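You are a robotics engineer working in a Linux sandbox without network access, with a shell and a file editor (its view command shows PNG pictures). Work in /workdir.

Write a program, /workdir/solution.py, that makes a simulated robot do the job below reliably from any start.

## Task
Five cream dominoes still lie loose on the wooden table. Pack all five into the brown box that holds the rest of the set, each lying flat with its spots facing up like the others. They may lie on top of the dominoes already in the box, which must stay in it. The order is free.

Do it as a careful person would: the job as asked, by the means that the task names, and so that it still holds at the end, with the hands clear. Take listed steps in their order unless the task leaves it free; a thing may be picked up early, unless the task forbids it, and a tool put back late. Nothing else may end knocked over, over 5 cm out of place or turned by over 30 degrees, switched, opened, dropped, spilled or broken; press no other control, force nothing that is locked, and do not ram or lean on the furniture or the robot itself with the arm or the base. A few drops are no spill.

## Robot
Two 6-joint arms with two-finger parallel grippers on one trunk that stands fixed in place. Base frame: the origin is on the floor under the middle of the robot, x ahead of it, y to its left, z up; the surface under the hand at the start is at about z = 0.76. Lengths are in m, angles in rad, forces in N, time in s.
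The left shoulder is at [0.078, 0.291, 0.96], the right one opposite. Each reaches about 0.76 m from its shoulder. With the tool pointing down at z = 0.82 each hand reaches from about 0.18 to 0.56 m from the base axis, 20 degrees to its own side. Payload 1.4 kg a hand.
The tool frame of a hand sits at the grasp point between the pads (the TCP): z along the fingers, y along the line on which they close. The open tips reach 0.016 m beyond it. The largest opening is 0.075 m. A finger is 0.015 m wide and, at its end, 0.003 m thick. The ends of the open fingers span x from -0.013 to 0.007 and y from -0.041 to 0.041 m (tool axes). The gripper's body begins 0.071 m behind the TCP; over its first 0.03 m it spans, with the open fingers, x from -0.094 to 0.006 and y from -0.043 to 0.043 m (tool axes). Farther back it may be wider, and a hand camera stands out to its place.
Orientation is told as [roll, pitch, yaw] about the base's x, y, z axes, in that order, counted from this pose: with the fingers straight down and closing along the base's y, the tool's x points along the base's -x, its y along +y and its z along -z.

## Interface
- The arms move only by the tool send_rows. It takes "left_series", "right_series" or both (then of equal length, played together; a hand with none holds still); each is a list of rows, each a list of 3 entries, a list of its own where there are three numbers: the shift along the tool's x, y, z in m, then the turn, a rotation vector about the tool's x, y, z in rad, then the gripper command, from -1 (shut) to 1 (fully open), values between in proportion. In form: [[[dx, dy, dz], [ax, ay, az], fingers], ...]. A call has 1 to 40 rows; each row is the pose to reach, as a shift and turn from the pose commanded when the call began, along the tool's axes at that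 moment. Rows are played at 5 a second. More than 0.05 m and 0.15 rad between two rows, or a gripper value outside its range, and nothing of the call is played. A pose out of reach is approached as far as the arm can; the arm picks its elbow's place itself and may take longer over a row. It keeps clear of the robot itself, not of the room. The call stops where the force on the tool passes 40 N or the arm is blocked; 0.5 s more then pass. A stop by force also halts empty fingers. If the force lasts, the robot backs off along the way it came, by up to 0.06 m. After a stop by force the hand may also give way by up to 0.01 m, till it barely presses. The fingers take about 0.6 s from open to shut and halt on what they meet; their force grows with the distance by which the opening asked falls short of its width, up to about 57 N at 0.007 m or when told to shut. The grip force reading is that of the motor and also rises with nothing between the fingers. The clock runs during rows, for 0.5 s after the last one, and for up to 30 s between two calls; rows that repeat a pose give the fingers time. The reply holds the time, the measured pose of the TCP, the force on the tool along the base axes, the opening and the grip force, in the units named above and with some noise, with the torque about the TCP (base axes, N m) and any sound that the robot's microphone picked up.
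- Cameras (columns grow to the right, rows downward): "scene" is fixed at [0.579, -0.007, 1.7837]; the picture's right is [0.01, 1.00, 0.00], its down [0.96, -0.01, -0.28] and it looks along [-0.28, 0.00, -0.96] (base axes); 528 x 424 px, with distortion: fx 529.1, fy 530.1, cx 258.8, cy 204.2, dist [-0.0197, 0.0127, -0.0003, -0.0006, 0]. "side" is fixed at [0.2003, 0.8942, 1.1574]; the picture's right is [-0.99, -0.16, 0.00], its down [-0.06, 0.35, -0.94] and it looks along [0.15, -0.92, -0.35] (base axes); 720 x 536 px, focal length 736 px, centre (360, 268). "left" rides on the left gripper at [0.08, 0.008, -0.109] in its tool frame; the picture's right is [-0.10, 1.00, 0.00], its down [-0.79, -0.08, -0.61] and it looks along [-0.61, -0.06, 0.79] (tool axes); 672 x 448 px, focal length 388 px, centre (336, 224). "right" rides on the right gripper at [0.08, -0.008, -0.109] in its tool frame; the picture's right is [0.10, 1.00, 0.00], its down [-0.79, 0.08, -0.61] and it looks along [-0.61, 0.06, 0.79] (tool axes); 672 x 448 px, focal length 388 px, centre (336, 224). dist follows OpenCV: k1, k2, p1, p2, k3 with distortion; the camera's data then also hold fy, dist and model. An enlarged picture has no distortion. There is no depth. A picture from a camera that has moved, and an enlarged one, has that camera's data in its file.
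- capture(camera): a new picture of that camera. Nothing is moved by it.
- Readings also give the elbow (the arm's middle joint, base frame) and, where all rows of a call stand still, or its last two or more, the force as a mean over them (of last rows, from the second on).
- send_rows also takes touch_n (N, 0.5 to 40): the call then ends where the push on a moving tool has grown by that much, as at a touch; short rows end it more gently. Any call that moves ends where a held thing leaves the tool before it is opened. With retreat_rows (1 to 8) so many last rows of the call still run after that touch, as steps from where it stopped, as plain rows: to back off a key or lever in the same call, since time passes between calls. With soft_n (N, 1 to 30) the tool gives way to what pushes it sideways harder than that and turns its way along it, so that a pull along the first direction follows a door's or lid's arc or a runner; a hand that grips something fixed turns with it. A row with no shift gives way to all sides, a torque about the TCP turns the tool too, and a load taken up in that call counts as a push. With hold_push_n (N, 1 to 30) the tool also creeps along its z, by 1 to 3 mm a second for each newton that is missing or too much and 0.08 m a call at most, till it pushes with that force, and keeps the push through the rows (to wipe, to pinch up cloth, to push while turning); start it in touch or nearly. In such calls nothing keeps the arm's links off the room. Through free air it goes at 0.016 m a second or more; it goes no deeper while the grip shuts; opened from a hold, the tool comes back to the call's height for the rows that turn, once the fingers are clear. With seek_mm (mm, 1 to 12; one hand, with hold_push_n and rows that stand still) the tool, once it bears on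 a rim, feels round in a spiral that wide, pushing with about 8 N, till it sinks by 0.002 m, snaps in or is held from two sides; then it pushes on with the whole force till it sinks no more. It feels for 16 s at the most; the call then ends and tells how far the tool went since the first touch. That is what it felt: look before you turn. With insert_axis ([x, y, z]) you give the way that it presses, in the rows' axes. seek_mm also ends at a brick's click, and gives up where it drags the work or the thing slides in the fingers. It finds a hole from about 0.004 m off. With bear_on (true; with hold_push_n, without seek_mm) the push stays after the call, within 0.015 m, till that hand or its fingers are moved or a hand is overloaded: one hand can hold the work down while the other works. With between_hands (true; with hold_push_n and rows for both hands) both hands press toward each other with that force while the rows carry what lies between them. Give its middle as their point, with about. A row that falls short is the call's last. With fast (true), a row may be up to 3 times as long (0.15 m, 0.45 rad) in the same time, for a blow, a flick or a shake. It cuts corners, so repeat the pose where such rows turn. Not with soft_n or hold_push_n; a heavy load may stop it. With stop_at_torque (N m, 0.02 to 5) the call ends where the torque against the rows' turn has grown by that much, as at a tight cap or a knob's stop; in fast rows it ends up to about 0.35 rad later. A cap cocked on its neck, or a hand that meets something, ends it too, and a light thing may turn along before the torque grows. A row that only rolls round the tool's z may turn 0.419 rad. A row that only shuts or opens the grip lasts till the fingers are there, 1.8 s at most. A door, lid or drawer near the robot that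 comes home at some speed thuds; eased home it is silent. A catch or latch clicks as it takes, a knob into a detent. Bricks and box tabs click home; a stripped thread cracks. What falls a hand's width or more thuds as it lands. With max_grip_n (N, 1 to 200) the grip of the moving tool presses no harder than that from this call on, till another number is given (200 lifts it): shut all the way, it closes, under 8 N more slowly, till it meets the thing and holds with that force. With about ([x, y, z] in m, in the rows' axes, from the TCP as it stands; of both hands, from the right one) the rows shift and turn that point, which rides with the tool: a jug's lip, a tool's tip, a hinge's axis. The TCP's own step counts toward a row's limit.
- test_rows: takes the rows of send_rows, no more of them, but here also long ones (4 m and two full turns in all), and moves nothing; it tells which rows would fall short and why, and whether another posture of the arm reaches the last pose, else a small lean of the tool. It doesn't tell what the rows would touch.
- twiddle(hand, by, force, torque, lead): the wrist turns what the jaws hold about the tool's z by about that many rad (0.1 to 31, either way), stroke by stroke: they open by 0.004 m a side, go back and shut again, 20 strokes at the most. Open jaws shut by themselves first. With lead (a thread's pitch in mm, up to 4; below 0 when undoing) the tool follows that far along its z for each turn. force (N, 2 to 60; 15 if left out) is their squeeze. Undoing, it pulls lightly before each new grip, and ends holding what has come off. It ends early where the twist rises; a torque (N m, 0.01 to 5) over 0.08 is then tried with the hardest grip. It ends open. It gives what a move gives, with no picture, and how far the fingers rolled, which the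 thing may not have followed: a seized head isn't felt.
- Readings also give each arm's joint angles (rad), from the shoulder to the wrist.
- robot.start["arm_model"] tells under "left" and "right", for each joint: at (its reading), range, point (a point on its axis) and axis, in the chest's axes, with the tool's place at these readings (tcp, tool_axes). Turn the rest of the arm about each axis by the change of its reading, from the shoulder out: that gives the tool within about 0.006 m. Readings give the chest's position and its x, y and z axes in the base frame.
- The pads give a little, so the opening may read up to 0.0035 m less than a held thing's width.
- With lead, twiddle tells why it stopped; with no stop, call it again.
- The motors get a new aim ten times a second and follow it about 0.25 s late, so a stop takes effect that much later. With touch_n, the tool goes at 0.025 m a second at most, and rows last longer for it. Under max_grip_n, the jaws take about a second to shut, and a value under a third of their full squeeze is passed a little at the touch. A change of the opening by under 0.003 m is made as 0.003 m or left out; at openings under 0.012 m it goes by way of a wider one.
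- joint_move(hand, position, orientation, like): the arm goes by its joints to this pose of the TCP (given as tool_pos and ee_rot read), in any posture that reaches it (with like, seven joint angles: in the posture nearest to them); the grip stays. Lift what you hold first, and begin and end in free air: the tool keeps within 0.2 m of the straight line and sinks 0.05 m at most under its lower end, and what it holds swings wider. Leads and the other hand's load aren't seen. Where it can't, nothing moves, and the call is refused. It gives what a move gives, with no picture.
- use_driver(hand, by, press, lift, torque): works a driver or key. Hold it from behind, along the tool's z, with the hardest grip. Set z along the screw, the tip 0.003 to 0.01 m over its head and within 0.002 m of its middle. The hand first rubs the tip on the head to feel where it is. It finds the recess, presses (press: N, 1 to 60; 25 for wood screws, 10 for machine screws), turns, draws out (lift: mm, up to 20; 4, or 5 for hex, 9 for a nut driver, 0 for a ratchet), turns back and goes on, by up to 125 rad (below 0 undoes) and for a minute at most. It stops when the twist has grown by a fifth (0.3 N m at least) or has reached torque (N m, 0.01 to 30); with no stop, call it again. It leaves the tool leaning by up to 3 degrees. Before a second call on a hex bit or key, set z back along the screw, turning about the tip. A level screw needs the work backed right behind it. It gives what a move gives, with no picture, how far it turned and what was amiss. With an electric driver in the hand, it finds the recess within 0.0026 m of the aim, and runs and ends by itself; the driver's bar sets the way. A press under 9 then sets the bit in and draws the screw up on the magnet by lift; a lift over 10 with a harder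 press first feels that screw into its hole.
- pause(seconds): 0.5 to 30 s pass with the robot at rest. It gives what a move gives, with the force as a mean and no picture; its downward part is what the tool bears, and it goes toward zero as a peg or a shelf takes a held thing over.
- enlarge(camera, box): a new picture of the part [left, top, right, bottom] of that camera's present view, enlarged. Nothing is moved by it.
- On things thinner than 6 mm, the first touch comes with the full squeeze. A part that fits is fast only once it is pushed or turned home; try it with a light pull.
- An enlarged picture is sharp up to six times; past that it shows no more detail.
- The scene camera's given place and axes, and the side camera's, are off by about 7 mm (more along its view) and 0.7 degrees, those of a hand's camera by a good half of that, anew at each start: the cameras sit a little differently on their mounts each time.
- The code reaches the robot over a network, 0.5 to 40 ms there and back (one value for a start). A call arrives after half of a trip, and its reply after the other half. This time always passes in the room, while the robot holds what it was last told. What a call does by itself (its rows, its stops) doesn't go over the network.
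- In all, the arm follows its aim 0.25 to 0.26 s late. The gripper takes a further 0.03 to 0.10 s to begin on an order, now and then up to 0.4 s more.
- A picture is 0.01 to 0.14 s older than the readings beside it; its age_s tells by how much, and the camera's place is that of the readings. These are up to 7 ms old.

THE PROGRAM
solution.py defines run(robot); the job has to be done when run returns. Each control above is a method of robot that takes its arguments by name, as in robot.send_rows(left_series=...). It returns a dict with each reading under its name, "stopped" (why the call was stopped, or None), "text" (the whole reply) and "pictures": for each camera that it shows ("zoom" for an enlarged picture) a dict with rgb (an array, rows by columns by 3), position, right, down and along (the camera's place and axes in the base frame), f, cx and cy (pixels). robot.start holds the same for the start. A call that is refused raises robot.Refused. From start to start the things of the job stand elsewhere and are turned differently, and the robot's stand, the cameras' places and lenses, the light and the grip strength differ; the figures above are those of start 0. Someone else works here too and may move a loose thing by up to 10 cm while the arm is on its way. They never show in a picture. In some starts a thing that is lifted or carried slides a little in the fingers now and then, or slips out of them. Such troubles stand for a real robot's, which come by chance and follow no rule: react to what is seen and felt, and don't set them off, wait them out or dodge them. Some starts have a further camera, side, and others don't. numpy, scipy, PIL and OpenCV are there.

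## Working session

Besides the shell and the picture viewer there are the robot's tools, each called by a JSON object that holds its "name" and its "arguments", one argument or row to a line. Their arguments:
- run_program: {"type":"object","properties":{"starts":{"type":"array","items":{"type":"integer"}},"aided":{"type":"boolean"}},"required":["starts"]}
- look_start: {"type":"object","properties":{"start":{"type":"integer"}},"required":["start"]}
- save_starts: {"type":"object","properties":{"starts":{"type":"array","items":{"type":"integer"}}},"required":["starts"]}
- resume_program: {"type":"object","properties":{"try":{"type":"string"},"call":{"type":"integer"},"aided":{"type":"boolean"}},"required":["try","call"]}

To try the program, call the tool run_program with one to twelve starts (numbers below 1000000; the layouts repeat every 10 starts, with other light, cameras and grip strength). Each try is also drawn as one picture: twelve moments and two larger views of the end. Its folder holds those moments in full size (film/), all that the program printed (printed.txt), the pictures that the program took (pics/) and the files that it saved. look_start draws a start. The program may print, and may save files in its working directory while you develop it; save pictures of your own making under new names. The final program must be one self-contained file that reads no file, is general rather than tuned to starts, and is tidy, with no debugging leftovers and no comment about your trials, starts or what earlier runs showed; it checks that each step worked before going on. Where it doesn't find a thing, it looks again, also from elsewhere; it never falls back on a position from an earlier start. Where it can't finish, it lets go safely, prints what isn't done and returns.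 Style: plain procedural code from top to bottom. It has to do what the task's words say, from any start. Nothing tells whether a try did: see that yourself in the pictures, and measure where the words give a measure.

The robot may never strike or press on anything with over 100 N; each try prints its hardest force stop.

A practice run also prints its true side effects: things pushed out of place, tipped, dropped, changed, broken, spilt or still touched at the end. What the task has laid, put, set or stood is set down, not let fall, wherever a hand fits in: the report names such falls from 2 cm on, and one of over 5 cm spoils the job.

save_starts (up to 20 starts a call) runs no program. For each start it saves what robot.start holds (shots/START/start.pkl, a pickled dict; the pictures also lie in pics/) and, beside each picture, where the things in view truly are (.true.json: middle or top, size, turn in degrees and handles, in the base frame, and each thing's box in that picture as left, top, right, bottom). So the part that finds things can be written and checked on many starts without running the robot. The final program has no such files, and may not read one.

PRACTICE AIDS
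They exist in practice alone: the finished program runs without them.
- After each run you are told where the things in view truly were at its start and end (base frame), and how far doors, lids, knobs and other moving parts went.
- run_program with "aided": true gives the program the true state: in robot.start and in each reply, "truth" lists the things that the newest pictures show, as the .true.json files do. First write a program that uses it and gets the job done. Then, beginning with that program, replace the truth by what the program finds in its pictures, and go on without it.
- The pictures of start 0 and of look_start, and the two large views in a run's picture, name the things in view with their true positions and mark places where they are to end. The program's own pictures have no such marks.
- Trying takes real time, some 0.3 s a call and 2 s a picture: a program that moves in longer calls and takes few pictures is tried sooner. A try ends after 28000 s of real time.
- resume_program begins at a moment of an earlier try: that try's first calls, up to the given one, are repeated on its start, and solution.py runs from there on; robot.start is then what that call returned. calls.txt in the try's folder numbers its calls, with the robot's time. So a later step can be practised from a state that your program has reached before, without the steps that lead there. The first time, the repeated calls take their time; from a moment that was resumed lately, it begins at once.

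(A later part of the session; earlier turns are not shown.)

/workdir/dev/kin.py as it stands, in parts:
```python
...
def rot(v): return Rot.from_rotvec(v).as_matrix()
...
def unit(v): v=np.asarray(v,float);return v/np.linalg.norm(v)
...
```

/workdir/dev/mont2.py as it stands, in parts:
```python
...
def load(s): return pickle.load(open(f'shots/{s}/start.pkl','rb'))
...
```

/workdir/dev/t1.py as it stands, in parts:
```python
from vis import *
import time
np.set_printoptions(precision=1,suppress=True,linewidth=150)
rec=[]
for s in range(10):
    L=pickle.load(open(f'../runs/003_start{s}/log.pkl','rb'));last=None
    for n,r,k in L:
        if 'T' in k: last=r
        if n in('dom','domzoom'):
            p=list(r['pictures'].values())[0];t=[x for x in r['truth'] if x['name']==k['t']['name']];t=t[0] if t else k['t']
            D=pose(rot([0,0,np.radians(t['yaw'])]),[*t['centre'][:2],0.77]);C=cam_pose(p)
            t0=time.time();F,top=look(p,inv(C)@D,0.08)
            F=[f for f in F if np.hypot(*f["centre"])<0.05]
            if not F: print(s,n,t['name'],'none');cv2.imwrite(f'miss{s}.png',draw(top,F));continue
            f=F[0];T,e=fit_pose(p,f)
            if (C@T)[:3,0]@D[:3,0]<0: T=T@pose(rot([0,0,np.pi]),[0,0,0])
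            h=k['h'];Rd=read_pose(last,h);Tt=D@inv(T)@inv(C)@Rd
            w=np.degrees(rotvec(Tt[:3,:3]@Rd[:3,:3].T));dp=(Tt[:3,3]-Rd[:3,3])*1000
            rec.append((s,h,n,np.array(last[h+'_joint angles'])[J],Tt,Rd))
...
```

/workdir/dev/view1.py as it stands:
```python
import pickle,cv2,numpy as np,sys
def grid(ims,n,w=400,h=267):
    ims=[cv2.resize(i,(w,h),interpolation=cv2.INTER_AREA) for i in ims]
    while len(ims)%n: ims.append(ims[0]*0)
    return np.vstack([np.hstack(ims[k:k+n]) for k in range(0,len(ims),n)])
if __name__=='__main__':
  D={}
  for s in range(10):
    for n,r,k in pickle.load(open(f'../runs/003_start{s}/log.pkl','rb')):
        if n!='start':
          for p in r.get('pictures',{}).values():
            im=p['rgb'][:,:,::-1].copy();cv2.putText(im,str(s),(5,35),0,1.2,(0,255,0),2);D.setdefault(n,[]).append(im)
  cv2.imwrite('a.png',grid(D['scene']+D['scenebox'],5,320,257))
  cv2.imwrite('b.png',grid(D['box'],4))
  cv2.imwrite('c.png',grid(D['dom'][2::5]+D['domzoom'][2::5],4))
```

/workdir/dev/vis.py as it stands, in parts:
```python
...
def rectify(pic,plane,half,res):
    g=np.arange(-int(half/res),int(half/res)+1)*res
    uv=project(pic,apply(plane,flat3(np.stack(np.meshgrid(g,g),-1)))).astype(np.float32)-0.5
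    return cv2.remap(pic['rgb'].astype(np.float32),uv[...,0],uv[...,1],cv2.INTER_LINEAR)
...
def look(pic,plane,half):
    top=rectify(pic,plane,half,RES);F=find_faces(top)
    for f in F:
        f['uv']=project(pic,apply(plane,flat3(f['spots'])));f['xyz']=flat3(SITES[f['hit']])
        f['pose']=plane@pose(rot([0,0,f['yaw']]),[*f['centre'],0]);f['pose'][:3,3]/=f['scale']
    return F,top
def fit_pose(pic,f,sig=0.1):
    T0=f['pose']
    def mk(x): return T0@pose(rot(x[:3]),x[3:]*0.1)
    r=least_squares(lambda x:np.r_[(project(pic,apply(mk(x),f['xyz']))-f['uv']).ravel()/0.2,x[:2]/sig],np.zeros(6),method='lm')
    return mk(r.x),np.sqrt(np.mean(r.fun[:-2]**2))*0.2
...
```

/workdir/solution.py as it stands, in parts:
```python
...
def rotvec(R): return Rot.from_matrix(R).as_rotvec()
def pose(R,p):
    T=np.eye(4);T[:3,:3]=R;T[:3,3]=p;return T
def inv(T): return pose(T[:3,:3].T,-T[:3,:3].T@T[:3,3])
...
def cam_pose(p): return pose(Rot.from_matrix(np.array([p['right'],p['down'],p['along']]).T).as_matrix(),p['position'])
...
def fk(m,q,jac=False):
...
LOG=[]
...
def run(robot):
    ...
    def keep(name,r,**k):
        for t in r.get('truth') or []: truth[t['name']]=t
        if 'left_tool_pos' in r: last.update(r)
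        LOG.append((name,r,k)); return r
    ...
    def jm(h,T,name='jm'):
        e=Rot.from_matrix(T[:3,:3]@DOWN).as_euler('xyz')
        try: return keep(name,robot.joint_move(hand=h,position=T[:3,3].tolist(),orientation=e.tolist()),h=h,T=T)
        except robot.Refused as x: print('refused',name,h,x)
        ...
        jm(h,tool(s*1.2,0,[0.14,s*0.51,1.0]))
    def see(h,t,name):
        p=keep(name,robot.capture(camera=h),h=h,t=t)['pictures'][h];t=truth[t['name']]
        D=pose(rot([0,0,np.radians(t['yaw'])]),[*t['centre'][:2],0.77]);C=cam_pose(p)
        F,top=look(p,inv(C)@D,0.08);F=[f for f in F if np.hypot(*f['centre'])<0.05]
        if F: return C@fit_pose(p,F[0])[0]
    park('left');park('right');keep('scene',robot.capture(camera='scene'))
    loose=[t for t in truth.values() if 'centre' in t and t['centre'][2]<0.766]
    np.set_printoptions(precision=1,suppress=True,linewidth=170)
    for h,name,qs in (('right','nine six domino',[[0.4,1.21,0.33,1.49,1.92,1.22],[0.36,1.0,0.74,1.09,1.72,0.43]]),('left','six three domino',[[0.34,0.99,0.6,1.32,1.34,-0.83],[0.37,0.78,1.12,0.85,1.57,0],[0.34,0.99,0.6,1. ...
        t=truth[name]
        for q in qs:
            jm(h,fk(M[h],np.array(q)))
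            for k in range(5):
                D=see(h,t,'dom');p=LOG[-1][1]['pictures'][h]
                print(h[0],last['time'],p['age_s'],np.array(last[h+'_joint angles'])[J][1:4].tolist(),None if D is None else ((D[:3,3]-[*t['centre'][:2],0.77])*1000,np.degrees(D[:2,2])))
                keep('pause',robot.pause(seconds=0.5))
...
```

```bash
cd /workdir/dev; python3 - <<'E'
from view1 import grid
import cv2,glob
f=sorted(glob.glob('../runs/005_start2/pics/*_right.png'))[1:6]+sorted(glob.glob('../runs/005_start2/pics/*_left.png'))[1:6]
cv2.imwrite('a.png',grid([cv2.imread(x)[:260,130:520] for x in f],5,300,200))
E
```

```text
(no output)
```

View /workdir/dev/a.png

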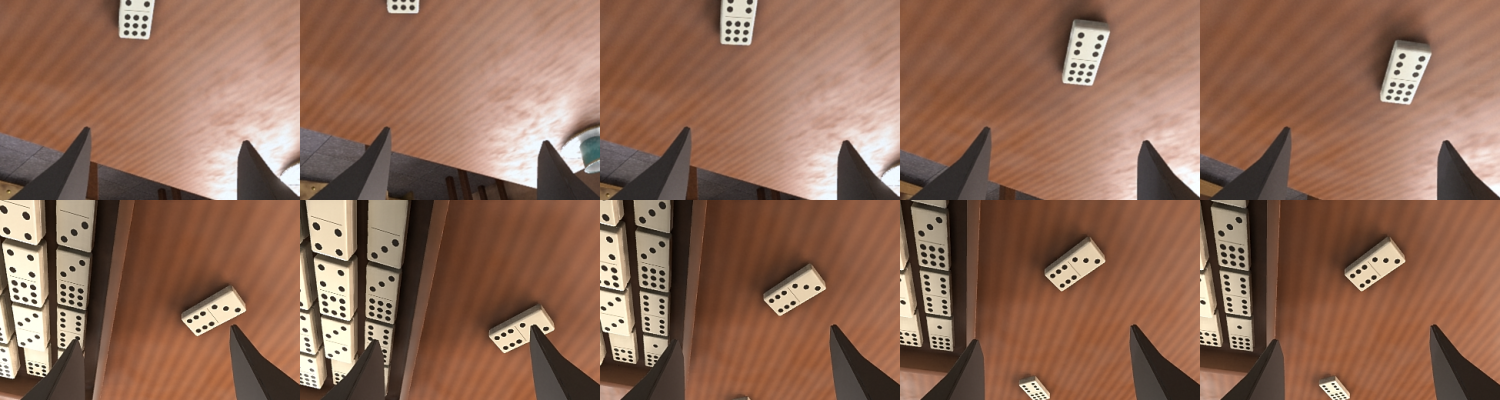

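```bash
cd /workdir; python3 - <<'E'
s=open('solution.py').read()
i=s.index("    np.set_printoptions(precision=1")
s=s[:i]+'''    import time
    h='left';t=truth['six three domino'];m=M[h]
    qa=np.array([0.34,0.99,0.6,1.32,1.34,-0.83]);qb=np.array([0.37,0.78,1.12,0.85,1.57,0])
    def series(n,dt):
        for k in range(n):
            keep('ser',robot.capture(camera=h),h=h,t=t,dt=dt);time.sleep(dt)
        keep('pause',robot.pause(seconds=3))
    jm(h,fk(m,qa));series(30,0.1)
    def smooth(a,b,n):
        s=np.arange(1,n+1)/n;s=s**3*(10-15*s+6*s*s);A=inv(fk(m,a));rows=[]
        for x in s:
            D=A@fk(m,a+(b-a)*x);rows.append([D[:3,3].tolist(),rotvec(D[:3,:3]).tolist(),1])
        keep('line',robot.send_rows(left_series=rows),h=h)
    smooth(qa,qb,15);series(12,0.2)
    smooth(qb,qa,30);series(12,0.2)
    pickle.dump(LOG,open('log.pkl','wb'))
'''
open('solution.py','w').write(s)
E
cat > dev/t8.py <<'E'
from vis import *
import glob
np.set_printoptions(precision=1,suppress=True,linewidth=170)
L=pickle.load(open(sorted(glob.glob('../runs/*_start2/log.pkl'))[-1],'rb'))
for n,r,k in L:
    if 'time' in r: print(n,r['time'])
    if n=='ser':
        p=r['pictures']['left'];t=k['t'];D=pose(np.eye(3),[*t['centre'][:2],0.77]);C=cam_pose(p)
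        F,top=look(p,inv(C)@D,0.11);F=[f for f in F if f['hit'].sum() in(8,9) and np.hypot(*f['centre'])<0.08]
        F.sort(key=lambda f:np.hypot(*f['centre']))
        if F: T=C@fit_pose(p,F[0])[0];print(' cam',(C[:3,3]*1000).round(1),'err',(T[:3,3]-D[:3,3])*1000,np.degrees(T[:2,2]))
        else: print(' cam',(C[:3,3]*1000).round(1))
E
```

```text
(no output)
```

{"name": "run_program", "arguments": {
  "starts": [2],
  "aided": true
}}

```text
start 2: the program ran to its end; ended at 35 s after 63 calls; force stops 0; side effects: none; picture: runs/006_start2/film.png
truly, at the start (base frame, m): double nine domino middle [0.321, -0.281, 0.765], turned 63.0 degrees; domino box top [0.404, 0.083, 0.764], turned -88.0 degrees; nine six domino middle [0.582, -0.114, 0.765], turned -51.0 degrees; six three domino middle [0.573, 0.089, 0.765], turned -125.0 degrees; eight three domino middle [0.504, 0.277, 0.765], turned -40.0 degrees; eight one domino middle [0.314, 0.431, 0.765], turned -23.0 degrees; seven six domino middle [0.349, 0.189, 0.779], turned -88.0 degrees; nine seven domino middle [0.357, -0.027, 0.779], turned -88.0 degrees; seven blank domino middle [0.384, 0.19, 0.779], turned -88.0 degrees; double seven domino middle [0.357, -0.026, 0.769], turned -88.0 degrees; nine two domino middle [0.349, 0.189, 0.769], turned -88.0 degrees; seven two domino middle [0.355, 0.027, 0.779], turned -88.0 degrees; eight five domino middle [0.351, 0.136, 0.779], turned -88.0 degrees; four two domino middle [0.383, 0.19, 0.769], turned -88.0 degrees; double five domino middle [0.417, 0.192, 0.779], turned -88.0 degrees; four three domino middle [0.385, 0.137, 0.779], turned -88.0 degrees
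truly, at the end (base frame, m): double nine domino middle [0.321, -0.281, 0.765], turned 63.0 degrees; domino box top [0.404, 0.083, 0.764], turned -88.0 degrees; nine six domino middle [0.582, -0.114, 0.765], turned -51.0 degrees; six three domino middle [0.573, 0.089, 0.765], turned -125.0 degrees; eight three domino middle [0.504, 0.277, 0.765], turned -40.0 degrees; eight one domino middle [0.314, 0.431, 0.765], turned -23.0 degrees; three blank domino middle [0.453, 0.138, 0.769], turned -88.0 degrees; nine three domino middle [0.455, 0.085, 0.769], turned -88.0 degrees; five one domino middle [0.451, 0.193, 0.769], turned -88.0 degrees; four blank domino middle [0.419, 0.138, 0.779], turned -88.0 degrees; eight four domino middle [0.421, 0.084, 0.779], turned -88.0 degrees; five four domino middle [0.419, 0.138, 0.769], turned -88.0 degrees; double five domino middle [0.417, 0.192, 0.779], turned -88.0 degrees; two one domino middle [0.421, 0.084, 0.769], turned -88.0 degrees; double six domino middle [0.457, 0.031, 0.769], turned -88.0 degrees; double one domino middle [0.418, 0.192, 0.769], turned -88.0 degrees
```

```bash
cd /workdir/dev; python3 t8.py
```

```text
start 0.0
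jm 1.7
jm 3.7
jm 5.5
 cam [ 507.3  225.9 1002.4]
 cam [ 506.7  227.  1002.2]
 cam [ 506.3  226.6 1004.7]
 cam [ 508.3  226.6 1002.3]
 cam [507.3 226.5 999.8]
 cam [ 506.4  226.9 1001. ]
 cam [506.8 226.7 999.2]
 cam [507.8 226.5 998.8]
 cam [507.8 226.5 999. ]
 cam [507.8 226.5 999. ]
 cam [507.8 226.5 998.9]
 cam [507.8 226.5 998.9]
 cam [507.9 226.5 998.9]
 cam [507.9 226.5 998.8]
 cam [508.  226.5 998.9]
 cam [508.1 226.4 998.8]
 cam [507.9 226.8 998.3]
 cam [507.4 227.4 996.5] err [ 32.7 -21.8  33.4] [-8.   4.3]
 cam [508.1 226.7 997.6] err [ 31.3 -21.9  30.7] [-7.6  4.1]
 cam [508.5 226.5 998.3] err [ 27.9 -20.9  25.6] [-6.9  3.9]
 cam [508.5 226.5 998.1] err [ 25.3 -20.   22.3] [-6.4  3.6]
 cam [508.5 226.5 997.9] err [ 22.3 -19.   18.4] [-5.7  3.2]
 cam [509.2 226.2 999.2] err [ 21.2 -18.9  16.5] [-5.5  3.1]
 cam [509.3 226.2 999.4] err [ 21.  -18.8  16. ] [-5.4  3.2]
 cam [509.4 226.2 999.4] err [ 21.1 -18.8  16. ] [-5.4  3.3]
 cam [509.4 226.2 999.4] err [ 21.1 -18.9  15.9] [-5.4  3.3]
 cam [509.4 226.2 999.4] err [ 21.1 -18.9  16. ] [-5.4  3.2]
 cam [509.4 226.2 999.4] err [ 21.1 -18.9  16. ] [-5.4  3.2]
 cam [509.4 226.2 999.4] err [ 21.1 -18.9  15.9] [-5.4  3.3]
 cam [509.4 226.2 999.4] err [ 21.1 -18.9  15.9] [-5.4  3.3]
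pause 12.7
line 16.2
 cam [428.3 166.6 951.2] err [ 10.6 -18.1  15.9] [-5.2  3.6]
 cam [428.3 166.6 951.2] err [ 10.6 -18.2  15.8] [-5.3  3.6]
 cam [428.3 166.6 951.2] err [ 10.6 -18.2  15.9] [-5.2  3.6]
 cam [428.3 166.6 951.3] err [ 10.6 -18.2  15.9] [-5.2  3.6]
 cam [428.3 166.6 951.3] err [ 10.6 -18.1  15.9] [-5.2  3.6]
 cam [428.3 166.6 951.3] err [ 10.6 -18.1  15.9] [-5.2  3.7]
 cam [428.3 166.6 951.3] err [ 10.6 -18.1  15.9] [-5.2  3.7]
 cam [428.3 166.6 951.3] err [ 10.6 -18.1  15.9] [-5.2  3.7]
 cam [428.3 166.6 951.3] err [ 10.7 -18.1  15.9] [-5.2  3.7]
 cam [428.3 166.6 951.3] err [ 10.6 -18.1  15.9] [-5.2  3.7]
 cam [428.3 166.6 951.3] err [ 10.7 -18.1  15.9] [-5.2  3.7]
 cam [428.2 166.6 951.3] err [ 10.5 -18.1  15.9] [-5.2  3.7]
pause 22.4
line 28.9
 cam [512.4 225.2 996.8] err [ 21.7 -18.6  17. ] [-5.2  3.2]
 cam [512.4 225.2 996.7] err [ 21.6 -18.5  17. ] [-5.2  3.2]
 cam [512.4 225.2 996.7] err [ 21.6 -18.6  17. ] [-5.2  3.2]
 cam [512.4 225.2 996.7] err [ 21.6 -18.6  17. ] [-5.2  3.2]
 cam [512.4 225.2 996.7] err [ 21.6 -18.6  17. ] [-5.2  3.2]
 cam [512.4 225.2 996.7] err [ 21.6 -18.6  17. ] [-5.2  3.2]
 cam [512.5 225.2 996.7] err [ 21.7 -18.6  17. ] [-5.2  3.2]
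 cam [512.5 225.2 996.7] err [ 21.7 -18.6  17. ] [-5.2  3.2]
 cam [512.5 225.2 996.7] err [ 21.7 -18.6  17. ] [-5.2  3.2]
 cam [512.5 225.3 996.7] err [ 21.7 -18.5  17. ] [-5.2  3.2]
 cam [512.5 225.3 996.7] err [ 21.7 -18.5  17. ] [-5.2  3.2]
 cam [512.5 225.3 996.7] err [ 21.7 -18.5  17. ] [-5.2  3.2]
pause 35.1
```

```bash
cd /workdir/dev; python3 - <<'E'
from view1 import grid
from vis import *
import cv2,glob
f=sorted(glob.glob('../runs/006_start2/pics/*_left.png'))[1:25:2]
cv2.imwrite('a.png',grid([cv2.imread(x) for x in f],4,336,224))
L=pickle.load(open('../runs/006_start2/log.pkl','rb'))
print([r['pictures']['left']['age_s'] for n,r,k in L if n=='ser'][:30])
print([r['text'] for n,r,k in L if n=='jm'][-1][:900])
E
cat ../runs/006_start2/calls.txt | head -36 | paste -sd'|'
```

```text
[0.045, 0.031, 0.051, 0.047, 0.033, 0.029, 0.049, 0.035, 0.031, 0.051, 0.037, 0.023, 0.043, 0.039, 0.025, 0.045, 0.031, 0.051, 0.047, 0.033, 0.053, 0.039, 0.025, 0.055, 0.051, 0.027, 0.047, 0.033, 0.029, 0.049]
time: 5.5
left_tool_pos: [0.5455, 0.1206, 0.9254]
left_ee_rot: [0.049, -0.342, -1.201]
left_ft_force: [-12.0, 3.5, -2.5]
left_ft_torque: [-0.03, -0.03, 0.03]
left_grip_width: 0.0749
left_finger_force: 0.0
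left_joint angles: [0.344, 0.965, 0.0, 0.614, 1.295, 1.347, -0.819]
left_elbow: [0.283, 0.22, 1.11]
right_tool_pos: [0.1399, -0.5131, 0.9987]
right_ee_rot: [-0.007, -0.005, -1.206]
right_ft_force: [0.5, -2.1, 0.5]
right_ft_torque: [-0.05, 0.01, -0.03]
right_grip_width: 0.0749
right_finger_force: 0.0
right_joint angles: [-1.206, -0.005, 0.0, 1.754, 1.388, 1.578, -0.002]
right_elbow: [0.067, -0.3179, 1.224]
chest position: [0.0, -0.0001, 0.9599]
chest axes: [[1.0, -0.0002, 0.0], [0.0002, 1.0, 0.0], [0.0, 0.0, 1.0]]
1 1.7 s joint_move|2 3.7 s joint_move|3 3.8 s capture|4 5.5 s joint_move|5 5.5 s capture|6 5.6 s capture|7 5.7 s capture|8 5.9 s capture|9 6.0 s capture|10 6.1 s capture|11 6.2 s capture|12 6.4 s capture|13 6.5 s capture|14 6.6 s capture|15 6.7 s capture|16 6.8 s capture|17 7.0 s capture|18 7.1 s capture|19 7.2 s capture|20 7.3 s capture|21 7.5 s capture|22 7.6 s capture|23 7.7 s capture|24 7.8 s capture|25 8.0 s capture|26 8.1 s capture|27 8.2 s capture|28 8.3 s capture|29 8.4 s capture|30 8.6 s capture|31 8.7 s capture|32 8.8 s capture|33 8.9 s capture|34 9.1 s capture|35 12.7 s pause|36 16.2 s send_rows
```

View /workdir/dev/a.png

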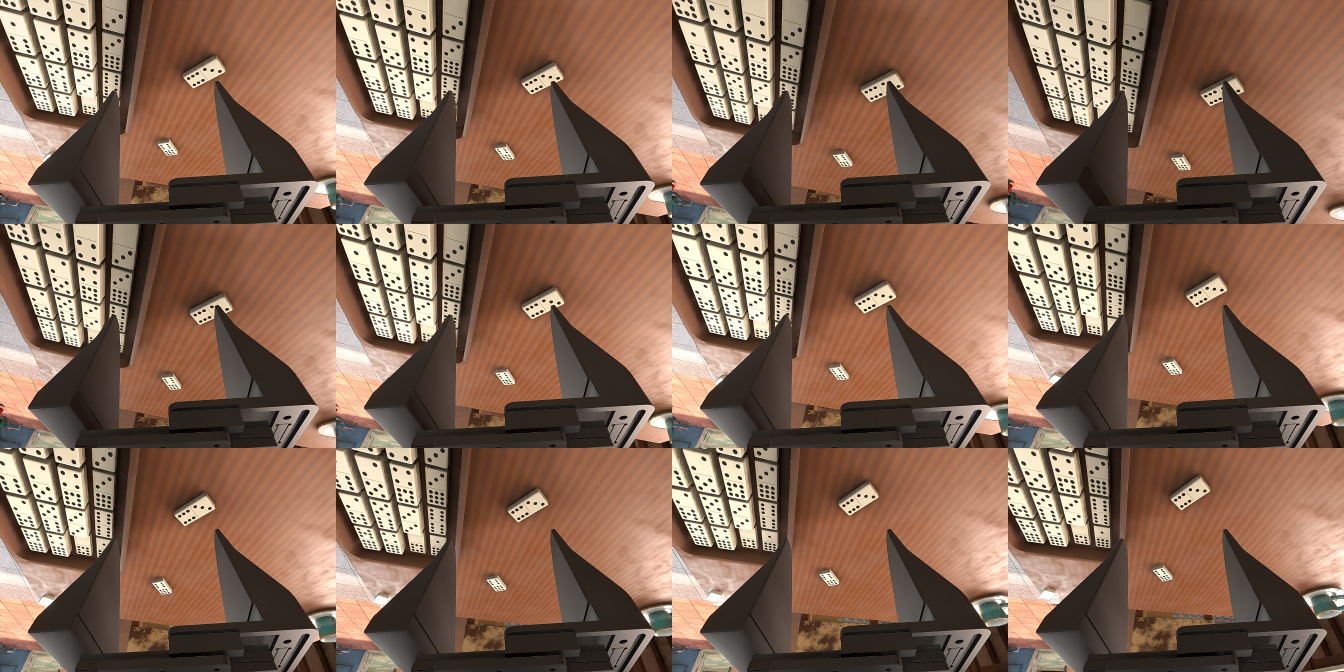

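```bash
cd /workdir/dev; ls -ld --time-style=full-iso ../runs/004* ../runs/003_start[09]| cut -c30-; python3 - <<'E'
from vis import *
from view1 import grid
st=pickle.load(open('../shots/0/start.pkl','rb'));P=st['pictures']
def ray(p,uv): C=cam_pose(p);return C[:3,3],unit(C[:3,:3]@[(uv[0]-p['cx'])/p['f'],(uv[1]-p['cy'])/p['f'],1])
def tri(*rs):
    A=sum(np.eye(3)-np.outer(d,d) for o,d in rs);b=sum((np.eye(3)-np.outer(d,d))@o for o,d in rs);return np.linalg.solve(A,b).round(3)
print(tri(ray(P['scene'],(487,125)),ray(P['side'],(515,441))),tri(ray(P['scene'],(39,127)),ray(P['side'],(500,168))))
ims=[]
for s in(0,2):
    L=pickle.load(open(f'../runs/003_start{s}/log.pkl','rb'))
    b=[t for t in L[0][1]['truth'] if 'top' in t][0]
    p=[r for n,r,k in L if n=='scenebox'][0]['pictures']['zoom']
    T=inv(cam_pose(p))@pose(rot([0,0,np.radians(b['yaw'])]),[*b['top'][:2],0.794])
    im=rectify(p,T,0.18,0.0005).astype(np.uint8)[120:600,:,::-1].copy();ims.append(im)
cv2.imwrite('a.png',np.hstack(ims))
E
```

```text
 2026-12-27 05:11:49.371727419 +0000 ../runs/003_start0
 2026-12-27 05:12:13.775728449 +0000 ../runs/003_start9
 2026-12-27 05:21:04.319750826 +0000 ../runs/004_start2
 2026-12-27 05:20:56.911750514 +0000 ../runs/004_start3
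 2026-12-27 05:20:57.883750555 +0000 ../runs/004_start5
 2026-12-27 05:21:06.387750913 +0000 ../runs/004_start7
[0.158 0.431 0.858] [ 0.159 -0.419  0.864]
```

View /workdir/dev/a.png

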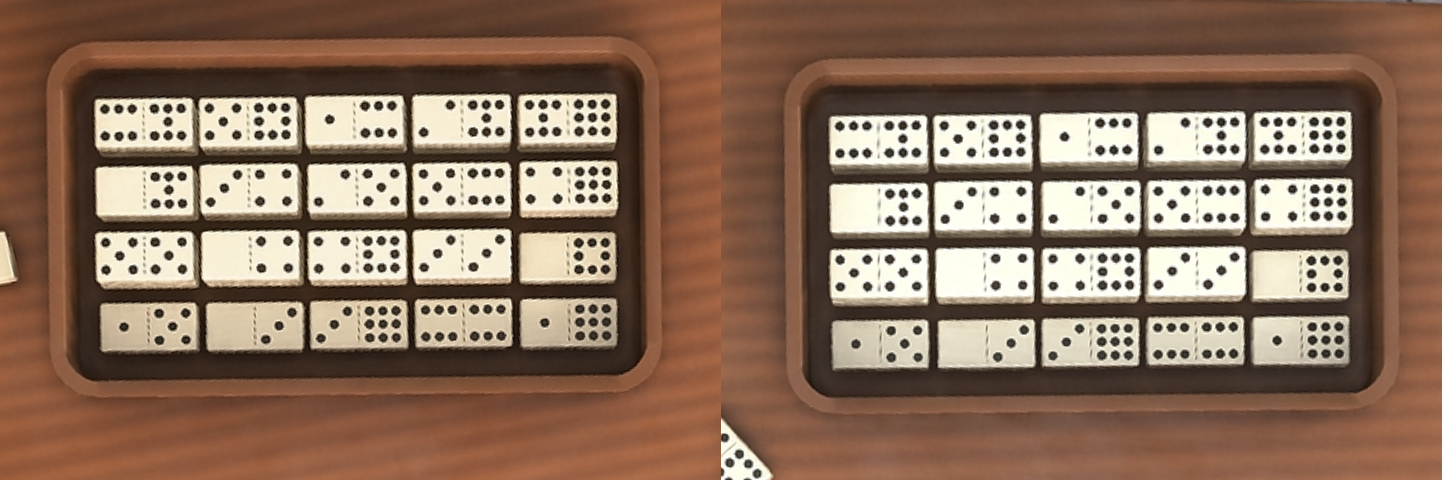

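```bash
cd /workdir; ls -la . dev runs | head -100; cat dev/kin.py
```

```text
.:
total 40
drwxr-xr-x  7 agent agent 4096 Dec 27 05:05 .
drwxr-xr-x 22 root  root  4096 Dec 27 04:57 ..
drwxr-xr-x  2 agent agent 4096 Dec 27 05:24 dev
drwxr-xr-x  2 agent agent 4096 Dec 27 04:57 pics
drwxr-xr-x 19 agent agent 4096 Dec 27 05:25 runs
drwxr-xr-x 22 agent agent 4096 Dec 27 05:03 shots
-rw-r--r--  1 agent agent 9454 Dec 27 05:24 solution.py
drwxr-xr-x  3 agent agent 4096 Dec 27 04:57 start0

dev:
total 20492
drwxr-xr-x 2 agent agent    4096 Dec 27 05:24 .
drwxr-xr-x 7 agent agent    4096 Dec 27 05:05 ..
-rw-r--r-- 1 agent agent  914768 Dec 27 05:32 a.png
-rw-r--r-- 1 agent agent 3169620 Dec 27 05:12 b.png
-rw-r--r-- 1 agent agent 2849732 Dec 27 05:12 c.png
-rw-r--r-- 1 agent agent  116393 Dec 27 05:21 data.pkl
-rw-r--r-- 1 agent agent 2714830 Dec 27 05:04 h0.png
-rw-r--r-- 1 agent agent 3558806 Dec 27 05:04 h1.png
-rw-r--r-- 1 agent agent    1771 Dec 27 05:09 kin.py
-rw-r--r-- 1 agent agent 2164244 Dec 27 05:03 m0.png
-rw-r--r-- 1 agent agent 2161155 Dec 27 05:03 m1.png
-rw-r--r-- 1 agent agent 2215434 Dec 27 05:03 m2.png
-rw-r--r-- 1 agent agent  734704 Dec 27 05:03 m3.png
-rw-r--r-- 1 agent agent  132092 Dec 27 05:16 miss2.png
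-rw-r--r-- 1 agent agent  108901 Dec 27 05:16 miss3.png
-rw-r--r-- 1 agent agent     912 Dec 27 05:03 mont.py
-rw-r--r-- 1 agent agent     446 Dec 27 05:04 mont2.py
-rw-r--r-- 1 agent agent    1155 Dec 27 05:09 reach.py
-rw-r--r-- 1 agent agent   40212 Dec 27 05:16 rec.pkl
-rw-r--r-- 1 agent agent    1269 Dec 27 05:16 t1.py
-rw-r--r-- 1 agent agent     792 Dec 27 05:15 t2.py
-rw-r--r-- 1 agent agent     741 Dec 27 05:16 t3.py
-rw-r--r-- 1 agent agent    2248 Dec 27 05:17 t4.py
-rw-r--r-- 1 agent agent    2484 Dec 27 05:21 t5.py
-rw-r--r-- 1 agent agent    1789 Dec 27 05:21 t6.py
-rw-r--r-- 1 agent agent     454 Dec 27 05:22 t7.py
-rw-r--r-- 1 agent agent     676 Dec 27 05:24 t8.py
-rw-r--r-- 1 agent agent     742 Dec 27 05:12 view1.py
-rw-r--r-- 1 agent agent    1204 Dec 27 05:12 view2.py
-rw-r--r-- 1 agent agent    1986 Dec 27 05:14 view3.py
-rw-r--r-- 1 agent agent    5347 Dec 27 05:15 vis.py
-rw-r--r-- 1 agent agent     713 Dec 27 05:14 vis0.py

runs:
total 76
drwxr-xr-x 19 agent agent 4096 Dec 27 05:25 .
drwxr-xr-x  7 agent agent 4096 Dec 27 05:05 ..
drwxr-xr-x  4 agent agent 4096 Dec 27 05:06 002_start0
drwxr-xr-x  4 agent agent 4096 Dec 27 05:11 003_start0
drwxr-xr-x  4 agent agent 4096 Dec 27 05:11 003_start1
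drwxr-xr-x  4 agent agent 4096 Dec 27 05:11 003_start2
drwxr-xr-x  4 agent agent 4096 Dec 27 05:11 003_start3
drwxr-xr-x  4 agent agent 4096 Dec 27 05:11 003_start4
drwxr-xr-x  4 agent agent 4096 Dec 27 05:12 003_start5
drwxr-xr-x  4 agent agent 4096 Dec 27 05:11 003_start6
drwxr-xr-x  4 agent agent 4096 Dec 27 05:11 003_start7
drwxr-xr-x  4 agent agent 4096 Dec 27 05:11 003_start8
drwxr-xr-x  4 agent agent 4096 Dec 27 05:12 003_start9
drwxr-xr-x  4 agent agent 4096 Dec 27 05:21 004_start2
drwxr-xr-x  4 agent agent 4096 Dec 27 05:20 004_start3
drwxr-xr-x  4 agent agent 4096 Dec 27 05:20 004_start5
drwxr-xr-x  4 agent agent 4096 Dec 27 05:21 004_start7
drwxr-xr-x  4 agent agent 4096 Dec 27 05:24 005_start2
drwxr-xr-x  4 agent agent 4096 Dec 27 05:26 006_start2
import numpy as np, pickle, json
from scipy.spatial.transform import Rotation as Rot
DOWN=np.diag([-1.,1,-1])
def rot(v): return Rot.from_rotvec(v).as_matrix()
def rotvec(R): return Rot.from_matrix(R).as_rotvec()
def pose(R,p):
    T=np.eye(4);T[:3,:3]=R;T[:3,3]=p;return T
def inv(T): return pose(T[:3,:3].T,-T[:3,:3].T@T[:3,3])
def unit(v): v=np.asarray(v,float);return v/np.linalg.norm(v)
def read_pose(r,h): return pose(Rot.from_euler('xyz',r[h+'_ee_rot']).as_matrix()@DOWN,r[h+'_tool_pos'])
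def cam_pose(p): return pose(Rot.from_matrix(np.array([p['right'],p['down'],p['along']]).T).as_matrix(),p['position'])
J=[0,1,3,4,5,6]
def arm_model(start,h):
    m=start['arm_model'][h];C=np.array(start['chest axes']).T;c=np.array(start['chest position'])
    return dict(at=np.array(m['at'])[J],range=np.array(m['range'])[J],point=np.array(m['point'])[J]@C.T+c,
      axis=np.array([unit(C@m['axis'][j]) for j in J]),tool=pose(Rot.from_matrix(C@np.array(m['tool_axes']).T).as_matrix(),C@m['tcp']+c))
def fk(m,q,jac=False):
    T=np.eye(4);ax=[];pt=[]
    for a,p,d in zip(m['axis'],m['point'],q-m['at']):
        ax.append(T[:3,:3]@a);pt.append(T[:3,:3]@p+T[:3,3])
        R=rot(a*d);T=T@pose(R,p-R@p)
    T=T@m['tool']
    if jac:
        ax=np.array(ax);pt=np.array(pt)
        return T,np.vstack([np.cross(ax,T[:3,3]-pt).T,ax.T])
    return T
def ik(m,T,q):
    q=np.array(q,float)
    for i in range(40):
        F,Jm=fk(m,q,True)
        e=np.r_[T[:3,3]-F[:3,3],rotvec(T[:3,:3]@F[:3,:3].T)]
        if np.abs(e).max()<1e-5: return q
        d=np.linalg.solve(Jm.T@Jm+1e-6*np.eye(6),Jm.T@e)
        q=np.clip(q+d*min(1,0.4/np.abs(d).max()),m['range'][:,0],m['range'][:,1])
    return None
def tool(yaw,pitch,p):
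    return pose(rot([0,0,yaw])@rot([0,-pitch,0])@DOWN,p)
```

```bash
cd /workdir; cat dev/vis.py; cat dev/t4.py; cat dev/view1.py
```

```text
from kin import *
import cv2
from scipy import ndimage as ndi
from scipy.optimize import least_squares
from scipy.spatial import cKDTree
PITCH=0.00685
SITES=np.array([[h*0.0125+i*PITCH,j*PITCH] for h in (-1,1) for i in (-1,0,1) for j in (-1,0,1)])
BARE=np.array([[x,y] for x in (-.0232,-.016,-.009,-.0018,.0018,.009,.016,.0232) for y in (-.0106,-.0034,.0034,.0106)])
RES=0.0004
def apply(T,P): return np.asarray(P)@T[:3,:3].T+T[:3,3]
def flat3(P): P=np.asarray(P);return np.concatenate([P,np.zeros(P.shape[:-1]+(1,))],-1)
def project(pic,P):
    P=np.asarray(P,float);z=np.maximum(P[...,2],1e-3);x=P[...,0]/z;y=P[...,1]/z
    if 'dist' in pic:
        k1,k2,p1,p2,k3=pic['dist'];r2=np.minimum(x*x+y*y,2);g=1+r2*(k1+r2*(k2+r2*k3))
        x,y=x*g+2*p1*x*y+p2*(r2+2*x*x),y*g+p1*(r2+2*y*y)+2*p2*x*y
    return np.stack([pic['cx']+pic['f']*x,pic['cy']+pic.get('fy',pic['f'])*y],-1)
def rectify(pic,plane,half,res):
    g=np.arange(-int(half/res),int(half/res)+1)*res
    uv=project(pic,apply(plane,flat3(np.stack(np.meshgrid(g,g),-1)))).astype(np.float32)-0.5
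    return cv2.remap(pic['rgb'].astype(np.float32),uv[...,0],uv[...,1],cv2.INTER_LINEAR)
def sample(im,P,res=RES):
    c=(im.shape[0]-1)/2
    return ndi.map_coordinates(im,[P[...,1]/res+c,P[...,0]/res+c],order=1)
def find_spots(top):
    grey=top.mean(2);soft=np.log(cv2.GaussianBlur(grey,(0,0),1.3)+5)
    ring=np.array([[np.cos(a),np.sin(a)] for a in np.arange(16)*np.pi/8])*0.0035
    rim=np.min([np.roll(soft,np.round(d/RES).astype(int),(0,1)) for d in ring],0)
    depth=cv2.GaussianBlur(rim-soft,(0,0),1.0)
    redness=cv2.GaussianBlur((top[...,0]-top[...,1])/(top[...,0]+top[...,1]+1),(0,0),1.5)
    v,u=np.nonzero((depth>0.02)&(depth==cv2.dilate(depth,np.ones((11,11))))&(rim>np.log(55)))
    P=(np.stack([u,v],1)-(len(top)-1)/2)*RES
    P=P[sample(redness,P[:,None]+ring).mean(1)<0.085]
    g=np.arange(-8,9)*RES;disc=np.stack(np.meshgrid(g,g),-1).reshape(-1,2);disc=disc[np.hypot(*disc.T)<0.0033]
    core=np.hypot(*disc.T)<0.0014
    fit=np.c_[np.ones(len(disc)),disc]@np.linalg.pinv(np.c_[np.ones(16),ring])
    for _ in range(4):
        ground=sample(grey,P[:,None]+ring)@fit.T
        dark=1-sample(grey,P[:,None]+disc)/np.maximum(ground,1)
        contrast=np.maximum(dark[:,core].mean(1),1e-3)
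        w=np.clip((dark/contrast[:,None]-0.25)*2,0,1)+1e-6
        P=P+w@disc/w.sum(1)[:,None]
    radius=np.sqrt(w.sum(1)/np.pi)*RES
    spread=np.sqrt(2*(w@(disc**2).sum(1))/w.sum(1))
    ok=(radius>0.0016)&(radius<0.0031)&(spread<1.1*radius)&(contrast>0.025)
    return P[ok],contrast[ok]
def find_faces(top):
    P,contrast=find_spots(top)
    if len(P)<2: return []
    blue=cv2.GaussianBlur(top[...,1:].mean(2),(0,0),1.0)
    tree=cKDTree(P);found=[];S=np.c_[SITES,np.ones(18)];B=np.c_[BARE,np.ones(len(BARE))]
    for i,j in tree.query_pairs(0.0235):
        d=(P[j]-P[i])/(2*PITCH*np.sqrt(2))
        if np.hypot(*d)<0.8: continue
        mid=(P[i]+P[j])/2
        for k in range(4):
            e=complex(*d)*np.exp(1j*np.pi*(k/2+0.25));ex,ey=np.array([e.real,e.imag]),np.array([-e.imag,e.real])
            A0=A=np.array([ex,ey,mid+0.0125*ex])
            for tol in (0.0022,0.0022,0.001):
                gap,near=tree.query(S@A);hit=gap<tol
                if hit.sum()<2: break
                A=A0+np.linalg.solve(S[hit].T@S[hit]+np.diag([4e-6,4e-6,0]),S[hit].T@(P[near[hit]]-S[hit]@A0))
            else:
                local=(P-A[2])@np.linalg.inv(A[:2])
                inside=(np.abs(local)<[0.024,0.0115]).all(1)
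                stray=contrast[inside].sum()-contrast[near[hit]].sum()
                face=sample(blue,B@A);level=np.percentile(face,75)+1
                stain=np.clip(0.88-face/level,0,0.4).sum()
                sv=np.linalg.svd(A[:2],compute_uv=False)
                if stray<0.5*np.median(contrast[near[hit]]) and stain<2.5 and sv[0]<1.25*sv[1]:
                    found.append((hit.sum()-3*stain,stain,hit,near[hit],A))
    faces=[];used=set()
    for score,stain,hit,ids,A in sorted(found,key=lambda f:-f[0]):
        if score>1.5 and not used&set(ids) and (hit.sum()>=5 or np.median(contrast[ids])>0.2):
            used|=set(ids);faces.append(dict(hit=hit,spots=P[ids],centre=A[2],yaw=np.arctan2(A[0,1]-A[1,0],A[0,0]+A[1,1]),stain=stain,scale=np.sqrt(np.linalg.det(A[:2])),contrast=np.median(contrast[ids])))
    return faces
def look(pic,plane,half):
    top=rectify(pic,plane,half,RES);F=find_faces(top)
    for f in F:
        f['uv']=project(pic,apply(plane,flat3(f['spots'])));f['xyz']=flat3(SITES[f['hit']])
        f['pose']=plane@pose(rot([0,0,f['yaw']]),[*f['centre'],0]);f['pose'][:3,3]/=f['scale']
    return F,top
def fit_pose(pic,f,sig=0.1):
    T0=f['pose']
    def mk(x): return T0@pose(rot(x[:3]),x[3:]*0.1)
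    r=least_squares(lambda x:np.r_[(project(pic,apply(mk(x),f['xyz']))-f['uv']).ravel()/0.2,x[:2]/sig],np.zeros(6),method='lm')
    return mk(r.x),np.sqrt(np.mean(r.fun[:-2]**2))*0.2
def draw(top,F):
    im=np.clip(top,0,255).astype(np.uint8)[:,:,::-1].copy();c=(len(im)-1)/2
    for f in F:
        R=rot([0,0,f['yaw']])[:2,:2]*f['scale']
        q=(np.array([[-1,-1],[1,-1],[1,1],[-1,1]])*[.025,.0125])@R.T+f['centre']
        cv2.polylines(im,[np.round(q/RES+c).astype(np.int32)],True,(0,255,0),2)
        for p in f['spots']: cv2.circle(im,tuple(np.round(p/RES+c).astype(int)),3,(0,0,255),-1)
    return im
from vis import *
from view1 import grid
np.set_printoptions(precision=1,suppress=True,linewidth=170)
def tips(pic,mount,width=0.0751):
    rgb=cv2.GaussianBlur(pic['rgb'].astype(np.float32),(0,0),0.7);out=[]
    for side in(-1,1):
        u,v=project(pic,apply(inv(mount),[0.004,side*(width/2+0.0015),0.016])).astype(int)
        win=rgb[v-35:v+45,u-45:u+46];red=win[...,0]
        lo=np.percentile(red[-12:],15);hi=np.percentile(red[:12],30)
        lab,n=ndi.label(red<(lo+hi)/2)
        ids=lab[-1][lab[-1]>0]
        if not len(ids) or hi<1.5*lo: return None
        m=lab==np.bincount(ids).argmax();w=m.sum(1);top=np.argmax(w>=3)
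        if top<3 or not 6<=w[top+6]<=18 or not 14<=w[min(top+22,79)]<=40: return None
        xs=np.nonzero(m[top+2:top+7])[1].mean()
        col=red[top-3:top+4,int(round(xs))-1:int(round(xs))+2].mean(1);y=top-3+np.clip((col-col[-1])/(col[0]-col[-1]),0,1).sum()
        out.append([u-45+xs+0.5,v-35+y])
    return np.array(out)
if __name__=='__main__':
  ims=[];res={'left':[],'right':[]}
  for s in range(20):
    st=pickle.load(open(f'../shots/{s}/start.pkl','rb'))
    L=pickle.load(open(f'../runs/003_start{s}/log.pkl','rb')) if s<10 else []
    for h in('left','right'):
        mount=inv(read_pose(st,h))@cam_pose(st['pictures'][h])
        if s==0: print(mount.round(4).tolist())
        P=[]
        for p in [st['pictures'][h]]+[r['pictures'][h] for n,r,k in L if n in('dom','box') and k['h']==h]:
            t=tips(p,mount)
            if t is None: continue
            ray=np.c_[(t-[p['cx'],p['cy']])/p['f'],[1,1]]@mount[:3,:3].T
            ab=np.linalg.lstsq(np.c_[-ray[0],ray[1]],[0,0.0781,0],rcond=None)[0]
            P.append(((ray*ab[:,None]).mean(0)+mount[:3,3])*1000)
            if len(P)==1 and s<6:
                for q in t:
                    u,v=q.astype(int);im=cv2.resize(p['rgb'][v-20:v+40,u-30:u+30,::-1],None,fx=4,fy=4,interpolation=cv2.INTER_CUBIC);cv2.circle(im,tuple(((q-[u-30,v-20])*4).astype(int)),2,(0,255,0),-1);ims.append(im)
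        if P:
            res[h].append(np.median(P,0))
            if s<10: print(s,h,len(P),np.median(P,0),'sd',np.std(P,0))
  for h in res: print(h,len(res[h]),np.mean(res[h],0),np.std(res[h],0))
  cv2.imwrite('a.png',grid(ims,8,200,200))
import pickle,cv2,numpy as np,sys
def grid(ims,n,w=400,h=267):
    ims=[cv2.resize(i,(w,h),interpolation=cv2.INTER_AREA) for i in ims]
    while len(ims)%n: ims.append(ims[0]*0)
    return np.vstack([np.hstack(ims[k:k+n]) for k in range(0,len(ims),n)])
if __name__=='__main__':
  D={}
  for s in range(10):
    for n,r,k in pickle.load(open(f'../runs/003_start{s}/log.pkl','rb')):
        if n!='start':
          for p in r.get('pictures',{}).values():
            im=p['rgb'][:,:,::-1].copy();cv2.putText(im,str(s),(5,35),0,1.2,(0,255,0),2);D.setdefault(n,[]).append(im)
  cv2.imwrite('a.png',grid(D['scene']+D['scenebox'],5,320,257))
  cv2.imwrite('b.png',grid(D['box'],4))
  cv2.imwrite('c.png',grid(D['dom'][2::5]+D['domzoom'][2::5],4))
```

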